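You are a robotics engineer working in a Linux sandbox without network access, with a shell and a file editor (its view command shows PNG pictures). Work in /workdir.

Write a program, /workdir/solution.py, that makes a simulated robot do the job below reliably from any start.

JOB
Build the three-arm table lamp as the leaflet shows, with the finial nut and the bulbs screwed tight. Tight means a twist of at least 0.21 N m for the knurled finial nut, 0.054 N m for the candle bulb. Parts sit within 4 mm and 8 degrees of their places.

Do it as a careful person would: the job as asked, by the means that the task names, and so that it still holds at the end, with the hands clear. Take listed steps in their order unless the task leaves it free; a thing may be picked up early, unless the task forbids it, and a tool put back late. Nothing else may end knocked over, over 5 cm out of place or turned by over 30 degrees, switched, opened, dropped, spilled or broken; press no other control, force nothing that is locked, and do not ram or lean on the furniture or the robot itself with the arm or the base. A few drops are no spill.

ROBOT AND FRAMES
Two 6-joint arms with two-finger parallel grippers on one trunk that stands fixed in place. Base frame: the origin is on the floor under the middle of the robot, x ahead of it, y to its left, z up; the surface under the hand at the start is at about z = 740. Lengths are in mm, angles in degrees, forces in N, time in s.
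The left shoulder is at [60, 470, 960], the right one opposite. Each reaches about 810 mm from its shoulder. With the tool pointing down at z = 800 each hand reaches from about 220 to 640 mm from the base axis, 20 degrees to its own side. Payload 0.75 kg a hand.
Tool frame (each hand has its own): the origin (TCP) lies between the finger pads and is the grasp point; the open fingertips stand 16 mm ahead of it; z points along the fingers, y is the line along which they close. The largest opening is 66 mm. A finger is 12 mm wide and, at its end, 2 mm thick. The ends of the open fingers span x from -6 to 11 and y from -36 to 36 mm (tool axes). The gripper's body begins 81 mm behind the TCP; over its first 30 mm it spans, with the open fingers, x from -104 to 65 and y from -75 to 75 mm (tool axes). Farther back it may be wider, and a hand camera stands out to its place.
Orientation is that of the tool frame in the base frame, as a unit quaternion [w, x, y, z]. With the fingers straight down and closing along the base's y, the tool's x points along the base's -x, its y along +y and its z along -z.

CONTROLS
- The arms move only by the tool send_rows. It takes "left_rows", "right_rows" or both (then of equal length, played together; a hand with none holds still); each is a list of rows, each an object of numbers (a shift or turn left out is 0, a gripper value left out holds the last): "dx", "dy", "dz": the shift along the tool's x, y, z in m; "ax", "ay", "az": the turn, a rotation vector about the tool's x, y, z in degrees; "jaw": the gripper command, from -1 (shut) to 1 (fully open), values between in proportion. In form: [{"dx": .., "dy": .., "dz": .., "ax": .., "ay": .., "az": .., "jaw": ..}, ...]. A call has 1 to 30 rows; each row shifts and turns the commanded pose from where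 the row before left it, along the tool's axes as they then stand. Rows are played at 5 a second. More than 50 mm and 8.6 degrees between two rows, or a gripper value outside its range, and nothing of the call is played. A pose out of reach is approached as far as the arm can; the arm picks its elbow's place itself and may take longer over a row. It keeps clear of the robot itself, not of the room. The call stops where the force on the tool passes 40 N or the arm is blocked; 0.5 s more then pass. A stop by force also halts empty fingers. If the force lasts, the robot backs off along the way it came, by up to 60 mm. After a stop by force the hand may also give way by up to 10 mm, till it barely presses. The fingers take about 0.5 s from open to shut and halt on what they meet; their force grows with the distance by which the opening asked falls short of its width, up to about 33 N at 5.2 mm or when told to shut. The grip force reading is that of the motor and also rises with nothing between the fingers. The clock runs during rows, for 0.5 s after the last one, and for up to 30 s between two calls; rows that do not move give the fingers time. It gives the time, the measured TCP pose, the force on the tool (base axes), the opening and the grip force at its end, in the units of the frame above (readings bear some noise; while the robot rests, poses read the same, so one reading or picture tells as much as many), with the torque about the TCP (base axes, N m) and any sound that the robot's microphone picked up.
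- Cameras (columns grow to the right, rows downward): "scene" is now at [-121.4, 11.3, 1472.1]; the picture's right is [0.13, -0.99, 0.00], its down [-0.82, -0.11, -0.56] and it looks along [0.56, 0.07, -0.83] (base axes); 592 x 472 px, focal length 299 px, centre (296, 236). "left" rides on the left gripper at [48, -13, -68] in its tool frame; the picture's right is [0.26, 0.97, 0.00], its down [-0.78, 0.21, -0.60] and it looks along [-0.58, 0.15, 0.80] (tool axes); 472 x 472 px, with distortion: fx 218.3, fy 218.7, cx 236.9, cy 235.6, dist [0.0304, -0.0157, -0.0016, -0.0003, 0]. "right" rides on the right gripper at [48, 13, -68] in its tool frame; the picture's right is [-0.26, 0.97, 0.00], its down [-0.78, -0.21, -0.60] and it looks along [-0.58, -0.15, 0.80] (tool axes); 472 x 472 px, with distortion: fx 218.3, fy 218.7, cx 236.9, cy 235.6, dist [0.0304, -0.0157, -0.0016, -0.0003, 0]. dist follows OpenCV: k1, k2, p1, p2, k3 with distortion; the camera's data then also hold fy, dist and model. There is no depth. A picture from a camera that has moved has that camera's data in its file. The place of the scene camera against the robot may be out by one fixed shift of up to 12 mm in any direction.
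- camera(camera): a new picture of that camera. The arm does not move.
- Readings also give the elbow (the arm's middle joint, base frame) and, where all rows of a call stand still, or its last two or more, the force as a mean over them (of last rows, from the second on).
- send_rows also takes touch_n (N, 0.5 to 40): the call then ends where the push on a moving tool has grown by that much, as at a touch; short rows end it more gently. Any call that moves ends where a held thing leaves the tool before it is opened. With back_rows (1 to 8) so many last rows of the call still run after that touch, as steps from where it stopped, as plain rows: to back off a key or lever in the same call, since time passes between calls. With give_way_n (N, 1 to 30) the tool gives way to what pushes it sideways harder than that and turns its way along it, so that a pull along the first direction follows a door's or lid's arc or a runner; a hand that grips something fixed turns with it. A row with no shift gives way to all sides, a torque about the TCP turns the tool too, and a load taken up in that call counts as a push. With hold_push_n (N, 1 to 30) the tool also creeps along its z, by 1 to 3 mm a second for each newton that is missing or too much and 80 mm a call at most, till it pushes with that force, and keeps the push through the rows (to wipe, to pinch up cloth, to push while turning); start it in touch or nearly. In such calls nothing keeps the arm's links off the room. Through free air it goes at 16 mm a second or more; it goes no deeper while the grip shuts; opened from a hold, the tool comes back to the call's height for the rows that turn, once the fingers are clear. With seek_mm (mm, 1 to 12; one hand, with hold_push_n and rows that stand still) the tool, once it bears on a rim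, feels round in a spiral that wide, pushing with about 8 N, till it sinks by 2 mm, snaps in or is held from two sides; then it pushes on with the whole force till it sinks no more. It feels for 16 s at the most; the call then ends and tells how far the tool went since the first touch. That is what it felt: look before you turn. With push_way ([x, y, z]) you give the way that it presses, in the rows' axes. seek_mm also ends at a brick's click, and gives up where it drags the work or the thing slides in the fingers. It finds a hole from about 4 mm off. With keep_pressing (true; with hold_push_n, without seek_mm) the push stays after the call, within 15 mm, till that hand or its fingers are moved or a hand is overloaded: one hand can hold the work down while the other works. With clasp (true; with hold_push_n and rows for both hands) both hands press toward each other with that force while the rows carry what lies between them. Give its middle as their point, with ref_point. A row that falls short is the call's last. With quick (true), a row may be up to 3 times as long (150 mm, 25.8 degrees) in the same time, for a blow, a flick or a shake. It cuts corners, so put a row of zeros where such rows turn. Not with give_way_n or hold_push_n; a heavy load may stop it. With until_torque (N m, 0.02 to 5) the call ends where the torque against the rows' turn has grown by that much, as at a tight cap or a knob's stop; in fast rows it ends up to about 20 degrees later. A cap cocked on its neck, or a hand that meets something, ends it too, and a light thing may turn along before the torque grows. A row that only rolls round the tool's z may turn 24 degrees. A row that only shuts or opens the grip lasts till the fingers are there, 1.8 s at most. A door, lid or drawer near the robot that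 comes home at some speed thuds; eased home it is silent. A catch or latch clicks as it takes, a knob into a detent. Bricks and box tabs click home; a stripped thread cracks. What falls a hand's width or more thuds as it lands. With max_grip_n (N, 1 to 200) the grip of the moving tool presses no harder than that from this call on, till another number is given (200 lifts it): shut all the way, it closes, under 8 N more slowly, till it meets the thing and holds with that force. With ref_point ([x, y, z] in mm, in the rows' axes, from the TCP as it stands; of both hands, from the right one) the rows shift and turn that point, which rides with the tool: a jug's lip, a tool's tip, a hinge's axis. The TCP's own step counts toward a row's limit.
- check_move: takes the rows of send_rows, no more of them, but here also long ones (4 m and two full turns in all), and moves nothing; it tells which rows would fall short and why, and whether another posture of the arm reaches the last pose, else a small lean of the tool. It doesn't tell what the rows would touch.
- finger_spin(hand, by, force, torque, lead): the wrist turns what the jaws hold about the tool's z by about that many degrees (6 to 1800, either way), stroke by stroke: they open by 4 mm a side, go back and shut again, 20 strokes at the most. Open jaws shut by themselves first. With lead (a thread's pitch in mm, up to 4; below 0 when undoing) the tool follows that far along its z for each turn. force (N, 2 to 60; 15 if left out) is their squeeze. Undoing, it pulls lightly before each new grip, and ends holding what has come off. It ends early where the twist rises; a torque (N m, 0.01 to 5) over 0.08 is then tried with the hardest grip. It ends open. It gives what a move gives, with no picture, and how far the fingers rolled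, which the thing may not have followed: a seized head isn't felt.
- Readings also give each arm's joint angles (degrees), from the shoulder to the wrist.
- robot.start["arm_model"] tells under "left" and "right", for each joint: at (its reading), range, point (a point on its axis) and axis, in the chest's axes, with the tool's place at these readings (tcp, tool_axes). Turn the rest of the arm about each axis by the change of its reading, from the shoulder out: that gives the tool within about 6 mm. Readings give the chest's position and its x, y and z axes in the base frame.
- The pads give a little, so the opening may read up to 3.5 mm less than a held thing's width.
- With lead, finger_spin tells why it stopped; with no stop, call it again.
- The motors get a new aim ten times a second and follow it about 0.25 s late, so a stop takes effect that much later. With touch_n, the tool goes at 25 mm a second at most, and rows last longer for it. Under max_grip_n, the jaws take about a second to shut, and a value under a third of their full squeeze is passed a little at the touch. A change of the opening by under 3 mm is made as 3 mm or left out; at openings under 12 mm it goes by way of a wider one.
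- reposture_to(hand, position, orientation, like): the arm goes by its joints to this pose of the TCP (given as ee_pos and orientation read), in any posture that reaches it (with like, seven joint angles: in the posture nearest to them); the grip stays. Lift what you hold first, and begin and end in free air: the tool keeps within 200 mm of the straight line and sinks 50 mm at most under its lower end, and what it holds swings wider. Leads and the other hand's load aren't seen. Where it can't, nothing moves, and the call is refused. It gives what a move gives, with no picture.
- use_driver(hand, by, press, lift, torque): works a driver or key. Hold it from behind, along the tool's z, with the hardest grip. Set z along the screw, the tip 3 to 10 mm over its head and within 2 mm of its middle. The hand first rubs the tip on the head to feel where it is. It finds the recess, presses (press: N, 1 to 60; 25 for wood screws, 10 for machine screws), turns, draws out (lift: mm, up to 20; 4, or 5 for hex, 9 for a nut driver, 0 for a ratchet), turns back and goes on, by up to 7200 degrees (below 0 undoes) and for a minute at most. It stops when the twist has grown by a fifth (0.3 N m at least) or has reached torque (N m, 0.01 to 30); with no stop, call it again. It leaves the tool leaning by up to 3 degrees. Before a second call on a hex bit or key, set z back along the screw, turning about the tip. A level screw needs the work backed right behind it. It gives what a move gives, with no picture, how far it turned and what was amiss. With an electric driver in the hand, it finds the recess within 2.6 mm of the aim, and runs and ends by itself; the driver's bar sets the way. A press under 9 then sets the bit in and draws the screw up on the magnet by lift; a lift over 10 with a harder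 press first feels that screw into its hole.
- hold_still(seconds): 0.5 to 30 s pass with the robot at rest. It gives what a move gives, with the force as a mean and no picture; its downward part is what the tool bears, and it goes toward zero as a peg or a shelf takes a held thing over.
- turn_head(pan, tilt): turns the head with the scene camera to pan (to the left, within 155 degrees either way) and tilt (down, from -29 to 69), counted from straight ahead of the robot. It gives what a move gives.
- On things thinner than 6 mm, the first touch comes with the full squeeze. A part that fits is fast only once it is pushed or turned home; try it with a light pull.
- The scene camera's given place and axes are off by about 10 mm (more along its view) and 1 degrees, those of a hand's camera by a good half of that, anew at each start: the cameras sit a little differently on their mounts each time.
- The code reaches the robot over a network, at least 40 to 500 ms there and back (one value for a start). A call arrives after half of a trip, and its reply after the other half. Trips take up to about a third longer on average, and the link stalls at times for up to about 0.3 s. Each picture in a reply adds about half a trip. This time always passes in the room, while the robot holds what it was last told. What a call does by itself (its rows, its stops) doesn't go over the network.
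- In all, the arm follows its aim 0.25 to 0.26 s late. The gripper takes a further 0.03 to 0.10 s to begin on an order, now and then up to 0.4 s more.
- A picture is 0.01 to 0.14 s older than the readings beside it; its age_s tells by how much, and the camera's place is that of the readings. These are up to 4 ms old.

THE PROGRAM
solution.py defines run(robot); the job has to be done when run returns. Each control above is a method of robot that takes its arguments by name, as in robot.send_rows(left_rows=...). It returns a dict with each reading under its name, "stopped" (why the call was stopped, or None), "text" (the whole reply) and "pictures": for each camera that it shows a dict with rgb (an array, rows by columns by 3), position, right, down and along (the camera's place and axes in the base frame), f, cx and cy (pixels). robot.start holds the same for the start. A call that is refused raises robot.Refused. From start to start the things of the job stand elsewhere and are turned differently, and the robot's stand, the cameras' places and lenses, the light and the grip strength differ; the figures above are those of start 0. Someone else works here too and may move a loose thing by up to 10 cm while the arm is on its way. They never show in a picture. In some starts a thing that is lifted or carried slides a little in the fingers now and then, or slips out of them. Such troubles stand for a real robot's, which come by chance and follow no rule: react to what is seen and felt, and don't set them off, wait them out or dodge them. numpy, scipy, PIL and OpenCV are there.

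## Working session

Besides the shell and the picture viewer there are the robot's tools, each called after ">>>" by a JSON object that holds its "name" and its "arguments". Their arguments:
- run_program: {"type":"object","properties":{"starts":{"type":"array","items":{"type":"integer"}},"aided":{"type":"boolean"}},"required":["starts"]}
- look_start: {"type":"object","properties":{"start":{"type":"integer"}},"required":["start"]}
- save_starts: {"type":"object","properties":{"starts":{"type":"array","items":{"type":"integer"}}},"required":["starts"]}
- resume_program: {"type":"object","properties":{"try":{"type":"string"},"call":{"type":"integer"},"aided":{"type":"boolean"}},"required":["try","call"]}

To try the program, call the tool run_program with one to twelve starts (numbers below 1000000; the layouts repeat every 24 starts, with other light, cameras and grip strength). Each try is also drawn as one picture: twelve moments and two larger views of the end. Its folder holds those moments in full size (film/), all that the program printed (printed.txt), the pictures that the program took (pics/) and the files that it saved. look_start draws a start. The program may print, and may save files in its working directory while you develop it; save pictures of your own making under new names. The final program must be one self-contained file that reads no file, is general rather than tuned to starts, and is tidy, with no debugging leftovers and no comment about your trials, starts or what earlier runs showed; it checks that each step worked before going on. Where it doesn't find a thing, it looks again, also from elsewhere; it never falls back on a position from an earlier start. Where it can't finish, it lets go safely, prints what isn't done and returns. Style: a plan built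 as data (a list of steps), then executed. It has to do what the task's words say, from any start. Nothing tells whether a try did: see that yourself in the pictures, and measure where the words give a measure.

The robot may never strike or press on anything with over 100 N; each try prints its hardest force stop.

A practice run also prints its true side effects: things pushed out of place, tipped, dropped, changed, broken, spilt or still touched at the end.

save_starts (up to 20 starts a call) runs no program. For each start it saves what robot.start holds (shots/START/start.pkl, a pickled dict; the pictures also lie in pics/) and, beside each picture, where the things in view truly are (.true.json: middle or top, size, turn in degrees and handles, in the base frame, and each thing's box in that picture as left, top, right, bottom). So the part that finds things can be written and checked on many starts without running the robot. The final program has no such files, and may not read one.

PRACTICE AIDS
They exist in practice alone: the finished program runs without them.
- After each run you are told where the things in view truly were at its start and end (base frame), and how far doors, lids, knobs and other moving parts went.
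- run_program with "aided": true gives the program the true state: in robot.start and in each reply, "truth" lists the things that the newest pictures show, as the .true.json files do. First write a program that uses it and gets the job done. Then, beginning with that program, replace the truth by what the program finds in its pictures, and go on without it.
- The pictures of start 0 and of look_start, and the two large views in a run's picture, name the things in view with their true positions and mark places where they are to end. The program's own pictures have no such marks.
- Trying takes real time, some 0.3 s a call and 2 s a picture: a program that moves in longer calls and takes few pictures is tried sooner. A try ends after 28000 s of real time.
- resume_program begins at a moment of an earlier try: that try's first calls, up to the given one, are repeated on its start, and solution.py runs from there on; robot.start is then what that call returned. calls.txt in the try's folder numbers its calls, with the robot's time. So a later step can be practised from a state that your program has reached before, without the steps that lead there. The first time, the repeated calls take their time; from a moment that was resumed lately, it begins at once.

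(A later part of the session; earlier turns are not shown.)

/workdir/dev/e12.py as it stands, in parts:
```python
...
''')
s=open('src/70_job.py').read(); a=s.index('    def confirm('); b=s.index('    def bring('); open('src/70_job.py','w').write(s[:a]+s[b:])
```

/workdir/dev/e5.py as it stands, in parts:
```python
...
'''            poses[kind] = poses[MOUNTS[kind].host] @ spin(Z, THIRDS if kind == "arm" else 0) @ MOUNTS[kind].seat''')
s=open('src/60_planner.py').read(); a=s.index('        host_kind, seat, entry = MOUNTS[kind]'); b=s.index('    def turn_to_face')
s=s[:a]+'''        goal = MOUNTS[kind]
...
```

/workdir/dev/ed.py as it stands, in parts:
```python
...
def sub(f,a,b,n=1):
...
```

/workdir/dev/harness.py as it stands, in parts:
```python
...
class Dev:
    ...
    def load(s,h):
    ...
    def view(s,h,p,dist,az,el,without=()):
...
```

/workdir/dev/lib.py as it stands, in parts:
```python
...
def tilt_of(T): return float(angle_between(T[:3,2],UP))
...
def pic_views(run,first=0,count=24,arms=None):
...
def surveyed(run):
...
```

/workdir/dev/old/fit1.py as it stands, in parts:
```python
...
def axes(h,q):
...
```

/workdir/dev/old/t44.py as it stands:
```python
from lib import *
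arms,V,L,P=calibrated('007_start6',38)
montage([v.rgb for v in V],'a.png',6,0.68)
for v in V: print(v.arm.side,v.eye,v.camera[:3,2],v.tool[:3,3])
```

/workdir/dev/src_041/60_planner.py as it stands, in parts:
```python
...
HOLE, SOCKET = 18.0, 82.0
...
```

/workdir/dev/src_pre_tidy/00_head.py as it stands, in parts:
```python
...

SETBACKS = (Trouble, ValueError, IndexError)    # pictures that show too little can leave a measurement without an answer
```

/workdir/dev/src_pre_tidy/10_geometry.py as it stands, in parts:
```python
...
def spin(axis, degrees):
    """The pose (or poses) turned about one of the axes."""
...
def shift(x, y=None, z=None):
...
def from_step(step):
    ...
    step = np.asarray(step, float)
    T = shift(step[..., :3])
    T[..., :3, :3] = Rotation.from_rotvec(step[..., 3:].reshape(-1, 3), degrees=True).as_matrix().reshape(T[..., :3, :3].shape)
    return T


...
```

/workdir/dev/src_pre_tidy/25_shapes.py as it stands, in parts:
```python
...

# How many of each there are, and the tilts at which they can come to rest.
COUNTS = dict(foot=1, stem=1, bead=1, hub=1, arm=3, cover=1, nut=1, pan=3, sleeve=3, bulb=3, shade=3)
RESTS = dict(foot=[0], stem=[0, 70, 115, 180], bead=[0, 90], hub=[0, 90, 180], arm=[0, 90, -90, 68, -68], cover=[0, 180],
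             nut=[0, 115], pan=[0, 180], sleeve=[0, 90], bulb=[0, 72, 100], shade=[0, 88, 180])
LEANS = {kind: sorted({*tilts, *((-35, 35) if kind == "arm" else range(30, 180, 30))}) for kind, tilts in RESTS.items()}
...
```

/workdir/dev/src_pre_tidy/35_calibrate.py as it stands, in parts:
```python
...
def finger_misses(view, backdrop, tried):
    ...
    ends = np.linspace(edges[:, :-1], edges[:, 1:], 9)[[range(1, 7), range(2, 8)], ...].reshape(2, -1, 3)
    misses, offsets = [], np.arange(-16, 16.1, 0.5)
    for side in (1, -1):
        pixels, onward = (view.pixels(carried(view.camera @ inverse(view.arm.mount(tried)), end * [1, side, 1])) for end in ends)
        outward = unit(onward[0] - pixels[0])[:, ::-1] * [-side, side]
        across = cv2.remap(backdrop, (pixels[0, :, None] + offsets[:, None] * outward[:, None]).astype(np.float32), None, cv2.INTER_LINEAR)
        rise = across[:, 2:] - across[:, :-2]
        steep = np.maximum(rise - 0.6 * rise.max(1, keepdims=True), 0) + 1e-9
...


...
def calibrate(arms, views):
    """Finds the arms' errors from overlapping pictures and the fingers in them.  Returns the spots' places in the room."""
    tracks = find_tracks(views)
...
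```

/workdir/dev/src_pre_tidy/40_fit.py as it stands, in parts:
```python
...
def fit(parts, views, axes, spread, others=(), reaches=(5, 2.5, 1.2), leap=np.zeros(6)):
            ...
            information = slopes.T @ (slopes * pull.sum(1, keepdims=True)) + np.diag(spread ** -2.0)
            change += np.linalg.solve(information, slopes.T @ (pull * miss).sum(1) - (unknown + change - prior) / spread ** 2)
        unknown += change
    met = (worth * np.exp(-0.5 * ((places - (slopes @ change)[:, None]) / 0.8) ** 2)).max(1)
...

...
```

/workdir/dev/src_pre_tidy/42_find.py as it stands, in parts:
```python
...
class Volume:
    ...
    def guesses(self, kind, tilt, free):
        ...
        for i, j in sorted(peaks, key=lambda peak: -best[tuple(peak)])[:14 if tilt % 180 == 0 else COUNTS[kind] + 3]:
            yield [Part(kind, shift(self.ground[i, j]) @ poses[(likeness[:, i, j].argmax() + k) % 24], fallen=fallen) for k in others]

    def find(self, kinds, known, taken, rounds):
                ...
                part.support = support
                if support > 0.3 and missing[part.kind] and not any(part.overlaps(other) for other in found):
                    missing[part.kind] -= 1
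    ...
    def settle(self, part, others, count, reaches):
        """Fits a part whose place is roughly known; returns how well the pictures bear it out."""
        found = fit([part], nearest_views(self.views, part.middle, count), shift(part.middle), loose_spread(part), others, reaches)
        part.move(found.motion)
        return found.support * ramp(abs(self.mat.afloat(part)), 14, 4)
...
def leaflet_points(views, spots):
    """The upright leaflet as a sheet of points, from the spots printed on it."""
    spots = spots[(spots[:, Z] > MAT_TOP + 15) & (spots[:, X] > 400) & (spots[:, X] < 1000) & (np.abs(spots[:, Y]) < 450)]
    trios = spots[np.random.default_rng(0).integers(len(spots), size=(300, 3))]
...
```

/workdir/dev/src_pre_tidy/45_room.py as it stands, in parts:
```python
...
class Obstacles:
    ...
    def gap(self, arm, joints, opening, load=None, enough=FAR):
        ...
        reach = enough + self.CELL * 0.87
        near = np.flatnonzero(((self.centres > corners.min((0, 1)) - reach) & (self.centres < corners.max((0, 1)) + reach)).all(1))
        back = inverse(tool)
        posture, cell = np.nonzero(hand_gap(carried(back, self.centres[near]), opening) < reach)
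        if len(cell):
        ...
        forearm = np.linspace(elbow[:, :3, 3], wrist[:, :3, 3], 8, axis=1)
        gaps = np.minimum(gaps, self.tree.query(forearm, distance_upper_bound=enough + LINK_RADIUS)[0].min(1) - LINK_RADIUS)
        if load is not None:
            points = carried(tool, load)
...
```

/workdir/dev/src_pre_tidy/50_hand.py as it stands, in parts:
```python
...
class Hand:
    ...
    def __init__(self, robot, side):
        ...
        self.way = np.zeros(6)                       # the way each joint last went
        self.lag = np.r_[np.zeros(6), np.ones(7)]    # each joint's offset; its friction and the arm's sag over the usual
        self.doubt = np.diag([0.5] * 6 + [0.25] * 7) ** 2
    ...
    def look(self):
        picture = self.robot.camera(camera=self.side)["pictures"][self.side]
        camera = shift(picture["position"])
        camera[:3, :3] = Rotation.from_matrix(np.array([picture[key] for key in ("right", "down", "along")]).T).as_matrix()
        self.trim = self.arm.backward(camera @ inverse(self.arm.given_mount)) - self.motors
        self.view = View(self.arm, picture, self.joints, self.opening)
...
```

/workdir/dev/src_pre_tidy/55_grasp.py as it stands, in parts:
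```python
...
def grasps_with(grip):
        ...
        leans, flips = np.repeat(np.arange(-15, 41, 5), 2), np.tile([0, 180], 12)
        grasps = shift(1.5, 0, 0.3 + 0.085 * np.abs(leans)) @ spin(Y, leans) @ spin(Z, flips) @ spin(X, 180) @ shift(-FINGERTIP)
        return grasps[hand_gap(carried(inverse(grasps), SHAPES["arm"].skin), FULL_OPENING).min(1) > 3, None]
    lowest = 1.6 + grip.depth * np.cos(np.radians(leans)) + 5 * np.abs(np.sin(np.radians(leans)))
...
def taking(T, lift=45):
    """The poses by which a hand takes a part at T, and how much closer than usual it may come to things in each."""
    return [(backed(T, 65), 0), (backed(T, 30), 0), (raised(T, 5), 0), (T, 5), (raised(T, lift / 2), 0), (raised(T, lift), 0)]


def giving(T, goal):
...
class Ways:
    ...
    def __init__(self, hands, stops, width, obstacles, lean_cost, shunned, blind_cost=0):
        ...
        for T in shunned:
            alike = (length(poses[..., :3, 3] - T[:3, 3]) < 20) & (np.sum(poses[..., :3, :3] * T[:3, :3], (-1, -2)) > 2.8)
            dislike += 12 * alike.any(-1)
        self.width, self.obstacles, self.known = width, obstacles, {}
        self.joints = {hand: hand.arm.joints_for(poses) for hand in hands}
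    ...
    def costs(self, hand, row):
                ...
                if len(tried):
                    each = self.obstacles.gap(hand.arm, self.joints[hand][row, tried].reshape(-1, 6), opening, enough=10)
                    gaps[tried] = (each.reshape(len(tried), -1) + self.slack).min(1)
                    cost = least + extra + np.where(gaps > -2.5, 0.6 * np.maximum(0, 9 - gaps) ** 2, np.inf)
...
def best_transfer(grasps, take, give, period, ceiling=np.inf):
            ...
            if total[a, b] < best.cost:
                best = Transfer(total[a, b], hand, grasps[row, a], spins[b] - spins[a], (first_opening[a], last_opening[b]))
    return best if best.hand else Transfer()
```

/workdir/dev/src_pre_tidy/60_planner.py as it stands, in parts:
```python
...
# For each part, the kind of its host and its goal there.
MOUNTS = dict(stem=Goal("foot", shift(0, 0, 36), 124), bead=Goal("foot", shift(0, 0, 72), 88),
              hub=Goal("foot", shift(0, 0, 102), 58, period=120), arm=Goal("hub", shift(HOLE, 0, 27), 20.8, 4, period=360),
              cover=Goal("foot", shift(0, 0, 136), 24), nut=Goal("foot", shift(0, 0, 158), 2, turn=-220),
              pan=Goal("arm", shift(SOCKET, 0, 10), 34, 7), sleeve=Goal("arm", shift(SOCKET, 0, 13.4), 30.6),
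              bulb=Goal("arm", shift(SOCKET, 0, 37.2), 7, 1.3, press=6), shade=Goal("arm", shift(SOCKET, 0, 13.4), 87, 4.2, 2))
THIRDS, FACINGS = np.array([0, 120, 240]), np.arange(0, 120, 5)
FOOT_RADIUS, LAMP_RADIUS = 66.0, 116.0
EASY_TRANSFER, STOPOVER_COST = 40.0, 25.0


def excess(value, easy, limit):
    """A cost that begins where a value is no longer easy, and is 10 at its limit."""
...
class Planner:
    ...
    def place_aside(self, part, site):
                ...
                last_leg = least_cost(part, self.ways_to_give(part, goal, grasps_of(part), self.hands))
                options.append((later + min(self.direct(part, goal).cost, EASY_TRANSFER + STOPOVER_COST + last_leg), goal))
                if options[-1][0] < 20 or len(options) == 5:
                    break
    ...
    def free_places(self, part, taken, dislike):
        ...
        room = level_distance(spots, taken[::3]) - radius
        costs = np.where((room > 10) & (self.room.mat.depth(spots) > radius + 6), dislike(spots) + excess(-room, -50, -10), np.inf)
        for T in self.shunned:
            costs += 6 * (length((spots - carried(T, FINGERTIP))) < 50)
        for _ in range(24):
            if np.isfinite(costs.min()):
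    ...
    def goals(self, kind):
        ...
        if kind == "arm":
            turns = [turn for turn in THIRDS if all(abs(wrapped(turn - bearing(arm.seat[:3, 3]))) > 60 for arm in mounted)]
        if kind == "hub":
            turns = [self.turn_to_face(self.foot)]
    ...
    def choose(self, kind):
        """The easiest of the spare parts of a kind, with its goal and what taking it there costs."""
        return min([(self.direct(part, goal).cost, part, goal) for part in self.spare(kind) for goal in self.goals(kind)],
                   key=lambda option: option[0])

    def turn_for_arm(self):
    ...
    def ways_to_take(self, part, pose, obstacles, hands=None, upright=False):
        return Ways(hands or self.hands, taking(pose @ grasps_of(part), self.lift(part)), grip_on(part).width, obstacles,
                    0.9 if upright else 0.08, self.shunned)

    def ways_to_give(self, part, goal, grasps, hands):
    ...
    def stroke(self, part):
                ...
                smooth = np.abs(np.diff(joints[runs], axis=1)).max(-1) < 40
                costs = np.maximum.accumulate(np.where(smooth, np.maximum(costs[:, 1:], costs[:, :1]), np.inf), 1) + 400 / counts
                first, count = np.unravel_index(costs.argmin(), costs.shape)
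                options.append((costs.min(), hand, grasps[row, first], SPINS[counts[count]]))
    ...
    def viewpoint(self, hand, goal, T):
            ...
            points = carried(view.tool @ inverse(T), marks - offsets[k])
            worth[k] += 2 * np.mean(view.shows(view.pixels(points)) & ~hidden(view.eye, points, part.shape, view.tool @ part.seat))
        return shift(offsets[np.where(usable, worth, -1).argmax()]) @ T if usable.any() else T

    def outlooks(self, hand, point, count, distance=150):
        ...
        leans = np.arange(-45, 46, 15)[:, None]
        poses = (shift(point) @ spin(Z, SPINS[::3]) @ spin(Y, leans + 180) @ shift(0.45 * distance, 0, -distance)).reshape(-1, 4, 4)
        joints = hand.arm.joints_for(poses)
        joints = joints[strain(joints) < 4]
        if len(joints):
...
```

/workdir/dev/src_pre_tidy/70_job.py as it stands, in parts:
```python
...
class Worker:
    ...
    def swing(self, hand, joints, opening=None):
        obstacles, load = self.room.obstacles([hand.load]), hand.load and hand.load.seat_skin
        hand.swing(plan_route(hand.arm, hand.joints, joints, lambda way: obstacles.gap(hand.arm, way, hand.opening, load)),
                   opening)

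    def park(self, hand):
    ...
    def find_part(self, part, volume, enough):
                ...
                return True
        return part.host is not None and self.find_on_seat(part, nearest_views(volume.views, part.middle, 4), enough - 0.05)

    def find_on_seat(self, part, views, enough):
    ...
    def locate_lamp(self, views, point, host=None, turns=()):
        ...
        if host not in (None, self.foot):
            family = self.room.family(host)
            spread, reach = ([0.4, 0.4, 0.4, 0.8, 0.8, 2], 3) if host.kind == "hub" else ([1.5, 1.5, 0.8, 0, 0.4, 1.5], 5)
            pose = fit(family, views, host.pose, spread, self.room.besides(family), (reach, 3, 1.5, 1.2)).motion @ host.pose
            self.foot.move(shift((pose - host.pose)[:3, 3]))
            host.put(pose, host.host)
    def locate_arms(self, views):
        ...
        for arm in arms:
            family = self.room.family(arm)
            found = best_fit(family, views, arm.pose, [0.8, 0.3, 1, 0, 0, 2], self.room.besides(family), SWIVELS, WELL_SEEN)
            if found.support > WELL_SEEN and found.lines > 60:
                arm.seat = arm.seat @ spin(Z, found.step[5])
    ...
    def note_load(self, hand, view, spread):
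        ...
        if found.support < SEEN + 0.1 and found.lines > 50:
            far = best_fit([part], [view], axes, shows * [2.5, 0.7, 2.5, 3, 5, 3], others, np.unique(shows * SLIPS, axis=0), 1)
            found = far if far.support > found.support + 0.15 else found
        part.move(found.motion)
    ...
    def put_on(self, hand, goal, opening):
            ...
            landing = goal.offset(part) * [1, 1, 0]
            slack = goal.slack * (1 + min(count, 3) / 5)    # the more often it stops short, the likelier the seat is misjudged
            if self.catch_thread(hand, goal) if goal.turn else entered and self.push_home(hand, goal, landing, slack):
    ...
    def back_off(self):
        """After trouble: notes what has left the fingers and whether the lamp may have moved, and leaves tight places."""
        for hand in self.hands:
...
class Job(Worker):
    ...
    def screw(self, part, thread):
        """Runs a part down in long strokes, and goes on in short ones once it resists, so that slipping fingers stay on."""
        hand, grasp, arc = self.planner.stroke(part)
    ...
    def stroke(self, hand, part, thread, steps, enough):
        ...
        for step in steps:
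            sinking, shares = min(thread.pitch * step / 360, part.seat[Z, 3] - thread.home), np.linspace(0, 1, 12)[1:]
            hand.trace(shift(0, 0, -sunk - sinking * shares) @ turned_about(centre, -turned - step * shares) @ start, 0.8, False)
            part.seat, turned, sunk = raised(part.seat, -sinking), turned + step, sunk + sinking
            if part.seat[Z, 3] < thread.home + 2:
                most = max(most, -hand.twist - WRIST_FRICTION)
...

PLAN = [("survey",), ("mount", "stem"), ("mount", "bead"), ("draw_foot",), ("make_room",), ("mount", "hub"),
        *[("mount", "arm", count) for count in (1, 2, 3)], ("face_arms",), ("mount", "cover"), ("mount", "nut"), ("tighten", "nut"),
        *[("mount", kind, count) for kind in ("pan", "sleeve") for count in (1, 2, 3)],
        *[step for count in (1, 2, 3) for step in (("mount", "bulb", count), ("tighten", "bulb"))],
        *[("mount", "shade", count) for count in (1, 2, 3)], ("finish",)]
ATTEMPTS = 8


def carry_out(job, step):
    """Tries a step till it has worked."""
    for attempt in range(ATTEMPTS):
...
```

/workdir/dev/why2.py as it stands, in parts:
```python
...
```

```bash
cd /workdir/dev; cat > e2.py <<'EOF'
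exec(open('ed.py').read())
sub('00', "SETBACKS = (Trouble, ValueError, IndexError)    # pictures that show too little can leave a measurement without an answer",
 "SETBACKS = (Trouble, ValueError, IndexError)    # pictures that show too little leave a measurement without an answer")
sub('10', '''    T = shift(step[..., :3])
    T[..., :3, :3] = Rotation.from_rotvec(step[..., 3:].reshape(-1, 3), degrees=True).as_matrix().reshape(T[..., :3, :3].shape)
''', '''    T, turns = shift(step[..., :3]), Rotation.from_rotvec(step[..., 3:].reshape(-1, 3), degrees=True)
    T[..., :3, :3] = turns.as_matrix().reshape(T[..., :3, :3].shape)
''')
sub('25', '''# How many of each there are, and the tilts at which they can come to rest.''', '''# How many of each there are, the tilts at which they come to rest, and those at which they may lean on something.''')
sub('25', '''RESTS = dict(foot=[0], stem=[0, 70, 115, 180], bead=[0, 90], hub=[0, 90, 180], arm=[0, 90, -90, 68, -68], cover=[0, 180],
             nut=[0, 115],''', '''RESTS = dict(foot=[0], stem=[0, 70, 115, 180], bead=[0, 90], hub=[0, 90, 180], arm=[0, 90, -90, 68, -68],
             cover=[0, 180], nut=[0, 115],''')
sub('35', '''    misses, offsets = [], np.arange(-16, 16.1, 0.5)
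''', '''    misses, offsets, tools = [], np.arange(-16, 16.1, 0.5), view.camera @ inverse(view.arm.mount(tried))
''')
sub('35', "carried(view.camera @ inverse(view.arm.mount(tried)), end * [1, side, 1])", "carried(tools, end * [1, side, 1])")
sub('35', '''        across = cv2.remap(backdrop, (pixels[0, :, None] + offsets[:, None] * outward[:, None]).astype(np.float32), None, cv2.INTER_LINEAR)
''', '''        probes = pixels[0, :, None] + offsets[:, None] * outward[:, None]
        across = cv2.remap(backdrop, probes.astype(np.float32), None, cv2.INTER_LINEAR)
''')
sub('35', "Returns the spots' places in the room.", "Returns the spots' places.")
sub('40', '''            change += np.linalg.solve(information, slopes.T @ (pull * miss).sum(1) - (unknown + change - prior) / spread ** 2)
''', '''            downhill = slopes.T @ (pull * miss).sum(1) - (unknown + change - prior) / spread ** 2
            change += np.linalg.solve(information, downhill)
''')
sub('42', '''            yield [Part(kind, shift(self.ground[i, j]) @ poses[(likeness[:, i, j].argmax() + k) % 24], fallen=fallen) for k in others]
''', '''            chosen = (likeness[:, i, j].argmax() + np.array(others)) % len(poses)
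            yield [Part(kind, pose, fallen=fallen) for pose in shift(self.ground[i, j]) @ poses[chosen]]
''')
sub('42', '''        found = fit([part], nearest_views(self.views, part.middle, count), shift(part.middle), loose_spread(part), others, reaches)
''', '''        views = nearest_views(self.views, part.middle, count)
        found = fit([part], views, shift(part.middle), loose_spread(part), others, reaches)
''')
sub('42', "    spots = spots[(spots[:, Z] > MAT_TOP + 15) & (spots[:, X] > 400) & (spots[:, X] < 1000) & (np.abs(spots[:, Y]) < 450)]",
 "    spots = spots[((spots > [400, -450, MAT_TOP + 15]) & (spots < [1000, 450, np.inf])).all(1)]")
sub('42', "if support > 0.3 and missing", "if support > 0.26 and missing")
sub('45', '''        near = np.flatnonzero(((self.centres > corners.min((0, 1)) - reach) & (self.centres < corners.max((0, 1)) + reach)).all(1))
        back = inverse(tool)
''', '''        low, high, back = corners.min((0, 1)) - reach, corners.max((0, 1)) + reach, inverse(tool)
        near = np.flatnonzero(((self.centres > low) & (self.centres < high)).all(1))
''')
sub('45', '''        gaps = np.minimum(gaps, self.tree.query(forearm, distance_upper_bound=enough + LINK_RADIUS)[0].min(1) - LINK_RADIUS)
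''', '''        from_forearm = self.tree.query(forearm, distance_upper_bound=enough + LINK_RADIUS)[0]
        gaps = np.minimum(gaps, from_forearm.min(1) - LINK_RADIUS)
''')
sub('50', "# each joint's offset; its friction and the arm's sag over the usual", "# the joints' offsets; their friction and the sag over the usual")
sub('50', '''        camera = shift(picture["position"])
        camera[:3, :3] = Rotation.from_matrix(np.array([picture[key] for key in ("right", "down", "along")]).T).as_matrix()
''', '''        camera, axes = shift(picture["position"]), np.array([picture[key] for key in ("right", "down", "along")])
        camera[:3, :3] = Rotation.from_matrix(axes.T).as_matrix()
''')
sub('55', '''        grasps = shift(1.5, 0, 0.3 + 0.085 * np.abs(leans)) @ spin(Y, leans) @ spin(Z, flips) @ spin(X, 180) @ shift(-FINGERTIP)
''', '''        tips = shift(1.5, 0, 0.3 + 0.085 * np.abs(leans)) @ spin(Y, leans) @ spin(Z, flips)
        grasps = tips @ spin(X, 180) @ shift(-FINGERTIP)
''')
sub('55', '''    return [(backed(T, 65), 0), (backed(T, 30), 0), (raised(T, 5), 0), (T, 5), (raised(T, lift / 2), 0), (raised(T, lift), 0)]
''', '''    return [(backed(T, 65), 0), (backed(T, 30), 0), (raised(T, 5), 0), (T, 5),
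            (raised(T, lift / 2), 0), (raised(T, lift), 0)]
''')
sub('55', '''            alike = (length(poses[..., :3, 3] - T[:3, 3]) < 20) & (np.sum(poses[..., :3, :3] * T[:3, :3], (-1, -2)) > 2.8)
            dislike += 12 * alike.any(-1)
''', '''            turned_alike = np.sum(poses[..., :3, :3] * T[:3, :3], (-1, -2)) > 2.8
            dislike += 12 * (turned_alike & (length(poses[..., :3, 3] - T[:3, 3]) < 20)).any(-1)
''')
sub('55', '''                    each = self.obstacles.gap(hand.arm, self.joints[hand][row, tried].reshape(-1, 6), opening, enough=10)
''', '''                    joints = self.joints[hand][row, tried].reshape(-1, 6)
                    each = self.obstacles.gap(hand.arm, joints, opening, enough=10)
''')
sub('55', '''                best = Transfer(total[a, b], hand, grasps[row, a], spins[b] - spins[a], (first_opening[a], last_opening[b]))
''', '''                openings = first_opening[a], last_opening[b]
                best = Transfer(total[a, b], hand, grasps[row, a], spins[b] - spins[a], openings)
''')
s=open('src/60_planner.py').read(); a=s.index('MOUNTS = dict('); b=s.index('THIRDS, FACINGS')
s=s[:a]+'''MOUNTS = dict(stem=Goal("foot", shift(0, 0, 36), 124),
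              bead=Goal("foot", shift(0, 0, 72), 88),
              hub=Goal("foot", shift(0, 0, 102), 58, period=120),
              arm=Goal("hub", shift(HOLE, 0, 27), 20.8, 4, period=360),
              cover=Goal("foot", shift(0, 0, 136), 24),
              nut=Goal("foot", shift(0, 0, 158), 2, turn=-220),
              pan=Goal("arm", shift(SOCKET, 0, 10), 34, 7),
              sleeve=Goal("arm", shift(SOCKET, 0, 13.4), 30.6),
              bulb=Goal("arm", shift(SOCKET, 0, 37.2), 7, 1.3, press=6),
              shade=Goal("arm", shift(SOCKET, 0, 13.4), 87, 4.2, 2))
'''+s[b:]; open('src/60_planner.py','w').write(s)
sub('60', '''                options.append((later + min(self.direct(part, goal).cost, EASY_TRANSFER + STOPOVER_COST + last_leg), goal))
''', '''                now = min(self.direct(part, goal).cost, EASY_TRANSFER + STOPOVER_COST + last_leg)
                options.append((later + now, goal))
''')
sub('60', '''        costs = np.where((room > 10) & (self.room.mat.depth(spots) > radius + 6), dislike(spots) + excess(-room, -50, -10), np.inf)
        for T in self.shunned:
            costs += 6 * (length((spots - carried(T, FINGERTIP))) < 50)
''', '''        fits = (room > 10) & (self.room.mat.depth(spots) > radius + 6)
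        costs = np.where(fits, dislike(spots) + excess(-room, -50, -10), np.inf)
        for T in self.shunned:
            costs += 6 * (length(spots - carried(T, FINGERTIP)) < 50)
''')
sub('60', '''            turns = [turn for turn in THIRDS if all(abs(wrapped(turn - bearing(arm.seat[:3, 3]))) > 60 for arm in mounted)]
''', '''            filled = np.array([bearing(arm.seat[:3, 3]) for arm in mounted])
            turns = [turn for turn in THIRDS if (np.abs(wrapped(turn - filled)) > 60).all()]
''')
sub('60', '''        return min([(self.direct(part, goal).cost, part, goal) for part in self.spare(kind) for goal in self.goals(kind)],
                   key=lambda option: option[0])
''', '''        pairs = itertools.product(self.spare(kind), self.goals(kind))
        return min([(self.direct(part, goal).cost, part, goal) for part, goal in pairs], key=lambda option: option[0])
''')
sub('60', '''        return Ways(hands or self.hands, taking(pose @ grasps_of(part), self.lift(part)), grip_on(part).width, obstacles,
                    0.9 if upright else 0.08, self.shunned)
''', '''        return Ways(hands or self.hands, taking(pose @ grasps_of(part), self.lift(part)), grip_on(part).width,
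                    obstacles, 0.9 if upright else 0.08, self.shunned)
''')
sub('60', '''                costs = np.maximum.accumulate(np.where(smooth, np.maximum(costs[:, 1:], costs[:, :1]), np.inf), 1) + 400 / counts
''', '''                costs = np.where(smooth, np.maximum(costs[:, 1:], costs[:, :1]), np.inf)
                costs = np.maximum.accumulate(costs, 1) + 400 / counts
''')
sub('60', '''            worth[k] += 2 * np.mean(view.shows(view.pixels(points)) & ~hidden(view.eye, points, part.shape, view.tool @ part.seat))
''', '''            covered = hidden(view.eye, points, part.shape, view.tool @ part.seat)
            worth[k] += 2 * np.mean(view.shows(view.pixels(points)) & ~covered)
''')
sub('60', '''        poses = (shift(point) @ spin(Z, SPINS[::3]) @ spin(Y, leans + 180) @ shift(0.45 * distance, 0, -distance)).reshape(-1, 4, 4)
        joints = hand.arm.joints_for(poses)
''', '''        poses = shift(point) @ spin(Z, SPINS[::3]) @ spin(Y, leans + 180) @ shift(0.45 * distance, 0, -distance)
        joints = hand.arm.joints_for(poses.reshape(-1, 4, 4))
''')
sub('70', '''        hand.swing(plan_route(hand.arm, hand.joints, joints, lambda way: obstacles.gap(hand.arm, way, hand.opening, load)),
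                   opening)
''', '''        route = plan_route(hand.arm, hand.joints, joints, lambda way: obstacles.gap(hand.arm, way, hand.opening, load))
        hand.swing(route, opening)
''')
sub('70', '''        return part.host is not None and self.find_on_seat(part, nearest_views(volume.views, part.middle, 4), enough - 0.05)
''', '''        views = nearest_views(volume.views, part.middle, 4)
        return part.host is not None and self.find_on_seat(part, views, enough - 0.05)
''')
sub('70', '''            family = self.room.family(host)
            spread, reach = ([0.4, 0.4, 0.4, 0.8, 0.8, 2], 3) if host.kind == "hub" else ([1.5, 1.5, 0.8, 0, 0.4, 1.5], 5)
            pose = fit(family, views, host.pose, spread, self.room.besides(family), (reach, 3, 1.5, 1.2)).motion @ host.pose
''', '''            family, is_hub = self.room.family(host), host.kind == "hub"
            spread, reach = ([0.4, 0.4, 0.4, 0.8, 0.8, 2], 3) if is_hub else ([1.5, 1.5, 0.8, 0, 0.4, 1.5], 5)
            play = fit(family, views, host.pose, spread, self.room.besides(family), (reach, 3, 1.5, 1.2))
            pose = play.motion @ host.pose
''')
sub('70', '''            family = self.room.family(arm)
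            found = best_fit(family, views, arm.pose, [0.8, 0.3, 1, 0, 0, 2], self.room.besides(family), SWIVELS, WELL_SEEN)
''', '''            family, spread = self.room.family(arm), [0.8, 0.3, 1, 0, 0, 2]
            found = best_fit(family, views, arm.pose, spread, self.room.besides(family), SWIVELS, WELL_SEEN)
''')
sub('70', '''            far = best_fit([part], [view], axes, shows * [2.5, 0.7, 2.5, 3, 5, 3], others, np.unique(shows * SLIPS, axis=0), 1)
''', '''            leaps = np.unique(shows * SLIPS, axis=0)
            far = best_fit([part], [view], axes, shows * [2.5, 0.7, 2.5, 3, 5, 3], others, leaps, 1)
''')
sub('70', "    # the more often it stops short, the likelier the seat is misjudged", "    # if it keeps stopping short, the seat may be misjudged")
sub('70', "After trouble: notes what has left the fingers and whether the lamp may have moved, and leaves tight places.", "After trouble: notes what has left the fingers and whether the lamp may have moved, and backs out.")
sub('70', "Runs a part down in long strokes, and goes on in short ones once it resists, so that slipping fingers stay on.", "Runs a part down in long strokes, then in short ones once it resists, so that slipping fingers stay on.")
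sub('70', '''            sinking, shares = min(thread.pitch * step / 360, part.seat[Z, 3] - thread.home), np.linspace(0, 1, 12)[1:]
            hand.trace(shift(0, 0, -sunk - sinking * shares) @ turned_about(centre, -turned - step * shares) @ start, 0.8, False)
''', '''            sinking, shares = min(thread.pitch * step / 360, part.seat[Z, 3] - thread.home), np.linspace(0, 1, 12)[1:]
            helix = shift(0, 0, -sunk - sinking * shares) @ turned_about(centre, -turned - step * shares)
            hand.trace(helix @ start, 0.8, free=False)
''')
s=open('src/70_job.py').read(); a=s.index('PLAN = ['); b=s.index('ATTEMPTS = 8')
s=s[:a]+'''PLAN = [("survey",),
        ("mount", "stem"), ("mount", "bead"),
        ("draw_foot",), ("make_room",),
        ("mount", "hub"), *[("mount", "arm", count) for count in (1, 2, 3)], ("face_arms",),
        ("mount", "cover"), ("mount", "nut"), ("tighten", "nut"),
        *[("mount", kind, count) for kind in ("pan", "sleeve") for count in (1, 2, 3)],
        *[step for count in (1, 2, 3) for step in (("mount", "bulb", count), ("tighten", "bulb"))],
        *[("mount", "shade", count) for count in (1, 2, 3)],
        ("finish",)]
'''+s[b:]; open('src/70_job.py','w').write(s)
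EOF
python3 e2.py; awk 'length>120 {print FILENAME": "FNR": "length": "$0}' src/*.py | cut -c1-220; grep -n "def wrapped" -A4 src/10_geometry.py; sleep 200; cat svA.txt svB.txt | grep -v "^06"
```

```text
65:def wrapped(degrees, period=360.0):
66-    return (degrees + period / 2) % period - period / 2
67-
057_start54 missing {} arm0.43 arm0.45 [] 32s
057_start52 missing {} arm0.41 arm0.46 [] 33s
057_start50 missing {} arm0.40 arm0.40 [] 33s
057_start48 missing {} arm0.47 arm0.47 [] 30s
057_start46 missing {} arm0.38 arm0.40 [] 30s
057_start44 missing {} arm0.41 arm0.42 [] 29s
056_start42 missing {} arm0.45 arm0.50 [] 32s
056_start40 missing {} arm0.47 arm0.49 [] 30s
056_start38 missing {} arm0.37 arm0.38 [] 30s
056_start36 missing {} arm0.43 arm0.45 [] 29s
057_start55 missing {} arm0.42 arm0.45 [] 29s
057_start53 missing {} arm0.45 arm0.47 [] 32s
057_start51 missing {} arm0.45 arm0.47 [] 30s
057_start49 missing {} arm0.39 arm0.42 [] 30s
057_start47 missing {} arm0.47 arm0.48 [] 31s
057_start45 missing {} arm0.43 arm0.44 [] 29s
056_start43 missing {} arm0.34 arm0.37 [] 31s
056_start41 missing {} arm0.44 arm0.44 [] 28s
056_start39 missing {} arm0.34 arm0.36 [] 30s
056_start37 missing {} arm0.43 arm0.45 [] 30s
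```

```bash
cd /workdir/runs; for d in 061_start*; do echo "== $d"; cut -c1-170 $d/printed.txt | head -14; done; cd ../dev; sleep 120; cat svA.txt svB.txt | grep -v "^06" | grep -v "^057"
```

```text
== 061_start68
The lamp is built.
== 061_start69
At draw_foot - the right hand was stopped: stopped in row 15 (right hand): the held thing left the tool; the commanded pose is now the measured one
At draw_foot - the right hand was stopped: stopped in row 14 (right hand): the held thing left the tool; the commanded pose is now the measured one
At draw_foot - the cover isn't to be found
At draw_foot - the cover isn't to be found
At draw_foot - the cover isn't to be found
At draw_foot - the cover isn't to be found
At draw_foot - the cover isn't to be found
At draw_foot - the cover isn't to be found
Not done: draw_foot; make_room; mount hub; mount arm 1; mount arm 2; mount arm 3; face_arms; mount cover; mount nut; tighten nut; mount pan 1; mount pan 2; mount pan 3; m
== 061_start70
The lamp is built.
== 061_start71
At mount arm 3 - the arm won't go on
The lamp is built.
== 061_start72
At mount stem - the stem isn't where it was
At mount bead - the bead sits badly in the fingers
The lamp is built.
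== 061_start73
At mount stem - the right hand was stopped: stopped in row 5 (right hand): the held thing left the tool; the commanded pose is now the measured one
At mount bead - the right hand was stopped: stopped in row 12 (right hand): the held thing left the tool; the commanded pose is now the measured one
At mount pan 2 - the left hand was stopped: stopped in row 12 (left hand): the held thing left the tool; the commanded pose is now the measured one
The lamp is built.
== 061_start74
The lamp is built.
== 061_start75
At mount arm 1 - the fingers didn't close on the arm
At mount arm 2 - the fingers didn't close on the arm
At mount arm 2 - the fingers didn't close on the arm
At mount arm 2 - the fingers didn't close on the arm
At mount arm 2 - the fingers didn't close on the arm
At mount arm 2 - the fingers didn't close on the arm
At mount arm 2 - the right hand was stopped: stopped in row 5 (right hand): the held thing left the tool; the commanded pose is now the measured one
At mount arm 2 - the right hand was stopped: stopped in row 10 (right hand): the held thing left the tool; the commanded pose is now the measured one
At tighten nut - the lamp isn't where it was
At tighten nut - the foot isn't to be found
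At tighten nut - the foot isn't to be found
At tighten nut - the foot isn't to be found
At tighten nut - the foot isn't to be found
At tighten nut - the foot isn't to be found
== 061_start76
The lamp is built.
== 061_start77
At mount stem - the arm isn't to be found
At mount stem - the arm isn't to be found
At mount stem - the arm isn't to be found
At mount stem - the stem isn't where it was
At make_room - the right hand was stopped: stopped in row 9 (right hand): the force on the tool passed its limit at 42 N (the readings are from after the stop); the comma
At make_room - the right hand was stopped: stopped in row 8 (right hand): the force on the tool passed its limit at 41 N (the readings are from after the stop); the comma
At make_room - the right hand was stopped: stopped in row 7 (right hand): the force on the tool passed its limit at 42 N (the readings are from after the stop); the comma
At make_room - the right hand was stopped: stopped in row 7 (right hand): the force on the tool passed its limit at 40 N (the readings are from after the stop); the comma
At make_room - the right hand was stopped: stopped in row 6 (right hand): the force on the tool passed its limit at 40 N (the readings are from after the stop); the comma
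At make_room - the right hand was stopped: stopped in row 8 (right hand): the force on the tool passed its limit at 42 N (the readings are from after the stop); the comma
At make_room - the right hand was stopped: stopped in row 9 (right hand): the force on the tool passed its limit at 40 N (the readings are from after the stop); the comma
At mount nut - the nut isn't where it was
At mount nut - the nut isn't to be found
At mount nut - the nut isn't to be found
== 061_start78
At survey - the foot isn't to be found
At mount stem - the arm isn't to be found
At mount stem - the arm isn't to be found
At mount stem - the arm isn't to be found
At mount stem - the arm isn't to be found
At mount stem - the arm isn't to be found
At mount stem - the arm isn't to be found
At mount stem - the arm isn't to be found
At mount stem - the arm isn't to be found
Not done: mount stem; mount bead; draw_foot; make_room; mount hub; mount arm 1; mount arm 2; mount arm 3; face_arms; mount cover; mount nut; tighten nut; mount pan 1; mou
== 061_start79
At mount bead - the bead isn't where it was
The lamp is built.
056_start42 missing {} arm0.45 arm0.50 [] 32s
056_start40 missing {} arm0.47 arm0.49 [] 30s
056_start38 missing {} arm0.37 arm0.38 [] 30s
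056_start36 missing {} arm0.43 arm0.45 [] 29s
056_start34 missing {} arm0.44 arm0.46 [] 28s
056_start32 missing {} arm0.32 arm0.35 [] 29s
053_start28 missing {} arm0.43 arm0.47 [] 31s
053_start22 missing {} arm0.37 arm0.39 [] 29s
056_start43 missing {} arm0.34 arm0.37 [] 31s
056_start41 missing {} arm0.44 arm0.44 [] 28s
056_start39 missing {} arm0.34 arm0.36 [] 30s
056_start37 missing {} arm0.43 arm0.45 [] 30s
056_start35 missing {} arm0.42 arm0.43 [] 30s
056_start33 missing {} arm0.42 arm0.43 [] 30s
053_start8 missing {} arm0.40 arm0.40 [] 30s
053_start27 missing {} arm0.40 arm0.41 [] 30s
```

```bash
cd /workdir/dev; export OPENBLAS_NUM_THREADS=1; sleep 100; cat svA.txt svB.txt | grep "^053"; pgrep -f t44.py; (timeout 450 python3 dry.py b.png 10 > dry2.txt 2>&1 &); timeout 450 python3 dry.py a.png 0 5; cat dry2.txt
```

```text
053_start28 missing {} arm0.43 arm0.47 [] 31s
053_start22 missing {} arm0.37 arm0.39 [] 29s
053_start17 missing {} arm0.43 arm0.43 [] 31s
053_start15 missing {} arm0.42 arm0.45 [] 32s
053_start11 missing {} arm0.43 arm0.43 [] 30s
053_start8 missing {} arm0.40 arm0.40 [] 30s
053_start27 missing {} arm0.40 arm0.41 [] 30s
053_start18 missing {} shade0.39 arm0.40 [] 32s
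053_start16 missing {} arm0.42 arm0.43 [] 31s
053_start12 missing {} arm0.40 arm0.43 [] 28s
0 [522. -43.] -> [ 386. -116.] cpu 30 sim 1909 pics 274 stem:r45/35 bead:r23/3 cover>:l15/10 shove-foot0 nut~:l38/11 nut>:r0/7 hub:l37/4 arm:r1/7 arm:r11/8 arm:r11/9 cover:l30/8 nut:r0/3 stroke:r0/280 pan:r37/28 pan:l45/37 pan:l15/3 sleeve:r30/5 sleeve:l45/22 sleeve:l23/3 bulb:r39/7 stroke:r0/280 bulb:r31/17 stroke:r0/280 bulb:r20/17 stroke:r0/280 shade:l59/39 shade:l52/13 shade:l21/3
5 [521. -49.] -> [ 386. -122.] cpu 46 sim 2058 pics 298 stem:r45/35 bead:r22/3 cover>:l15/8 shove-foot0 nut~:l30/8 nut>:r0/7 sleeve>:r45/16 sleeve>:r7/1 hub:l38/5 arm:r1/4 arm:r6/5 arm:r11/6 cover:l38/12 nut:r0/3 stroke:r0/280 pan~:l0/0 pan:r15/11 pan:l45/22 pan:l15/2 sleeve:r0/0 sleeve:r30/32 sleeve:l45/22 bulb:r28/5 stroke:r0/280 bulb:r3/4 stroke:r0/280 bulb:r22/5 stroke:r0/280 shade:l9/7 shade:l51/6 shade:l22/3
10 [515.  52.] -> [374.  40.] cpu 19 sim 1927 pics 278 stem:l45/35 bead:l22/3 cover>:l0/13 shove-foot0 nut>:l15/15 hub:l0/0 arm:r36/12 arm:r16/14 shove-hub-120 arm:r11/15 cover:l8/5 nut:l0/3 stroke:l0/280 pan:l22/14 pan:l0/5 pan:l0/6 sleeve:l22/3 sleeve:l15/2 sleeve:r23/5 bulb:r16/8 stroke:l0/280 bulb:r16/6 stroke:l0/280 bulb~:r27/4 bulb:r0/4 stroke:r0/280 shade:l29/4 shade:l6/1 shade:l23/3
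```

```bash
cd /workdir/dev; export OPENBLAS_NUM_THREADS=1; cp sv/061_start77.pkl old77.pkl; python3 t44.py 061_start77; python3 - <<'EOF'
import pickle,numpy as np
a=pickle.load(open('/workdir/dev/old77.pkl','rb')); b=pickle.load(open('/workdir/dev/sv/061_start77.pkl','rb'))
print(max(np.abs(x[1]-y[1]).max() for x,y in zip(a,b)))
EOF
cat > t46.py <<'EOF'
from lib import *
run='061_start69'; arms,V,P=surveyed(run); mat,leaf=Mat(V),leaflet_points(V,P)
parts=[Part(k,p) for k,p,s in pickle.load(open(f'sv/{run}.pkl','rb'))]
n=max(int(os.path.basename(f).split('_')[0]) for f in glob.glob(f'/workdir/runs/{run}/pics/*.json')); _,W=pic_views(run,n-29,99,arms)
class R: start={f'{s}_{k}':v for s in('left','right') for k,v in dict(orientation=[0,0,1,0],ee_pos=[300,0,1000],gripper_width=66,torque=[0,0,0],wrist_force=[0,0,0]).items()}
job=Job(R)
for h,a in zip(job.hands,arms): h.arm=a
job.room=Room(mat,parts,leaf); job.planner=Planner(job.room,job.hands); job.foot=job.planner.foot
c=job.room.of_kind('cover')[0]; c.lost=True; near=np.array([415,-248,750.]); t=time.process_time()
print(job.find_part(c,Volume(W,mat,*WORK_SPACE),SEEN+.05),c.middle,tilt_of(c.pose),time.process_time()-t)
g=job.planner.place_aside(c,np.array([380,-120,750.])); tr,leg=job.planner.next_leg(c,g); print(tr.cost,tr.hand.side,leg.pose[:3,3],tilt_of(leg.pose))
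EOF
python3 t46.py; python3 build.py final; cp -r src src_062; cp ../solution.py solution_062.py
```

```text
061_start77 missing {} arm0.36 arm0.38 [] 29s
0.0
True [ 418.49 -246.42  772.9 ] 90.01614133368032 7.416002971
14.642758632623993 right [408.  -40.  772.5] 90.0
```

```bash
cd /workdir/dev; export OPENBLAS_NUM_THREADS=1; grep -n '"cover"' -A3 src/25_shapes.py | head; cat > e3.py <<'EOF'
exec(open('ed.py').read())
sub('60', '''                options.append((later + now, goal))
''', '''                unsteady = goal.pose[Z, Z] < 0.5 and part.kind in ("cover", "nut")
                options.append((later + now + 30 * unsteady, goal))
''')
EOF
python3 e3.py; python3 t46.py
```

```text
204:    "cover": Shape(Lathe(BRASS, bored(4.2, (23.5, 0), (23.5, 7.8), (18.4, 12.2), (10, 13.6), (5, 14)))),
205-    "nut": Shape(Lathe(BRASS, bored(0, (14.1, 0), (14.1, 11.5), (6.8, 14.5), (9.4, 20.3), (1.5, 32.5)))),
206-    "pan": Shape(Lathe(BRASS, [(11, 0), (25.6, 0), (29.1, 1.5), (29.1, 11.4), (25.8, 11.4), (25.8, 3.3), (11, 3.3)])),
207-    "sleeve": Shape(Lathe(WHITE, bored(11, (14.5, 0), (14.5, 28)))),
True [ 418.49 -246.42  772.9 ] 90.01614133368032 7.729949157000001
14.642758632623993 right [408.  -40.  772.5] 90.0
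```

```bash
cd /workdir/dev; cp src_062/60_planner.py src/60_planner.py; diff -r src src_062 && python3 build.py final && cmp ../solution.py solution_062.py && wc ../solution.py
```

```text
  2441  15206 126958 ../solution.py
```

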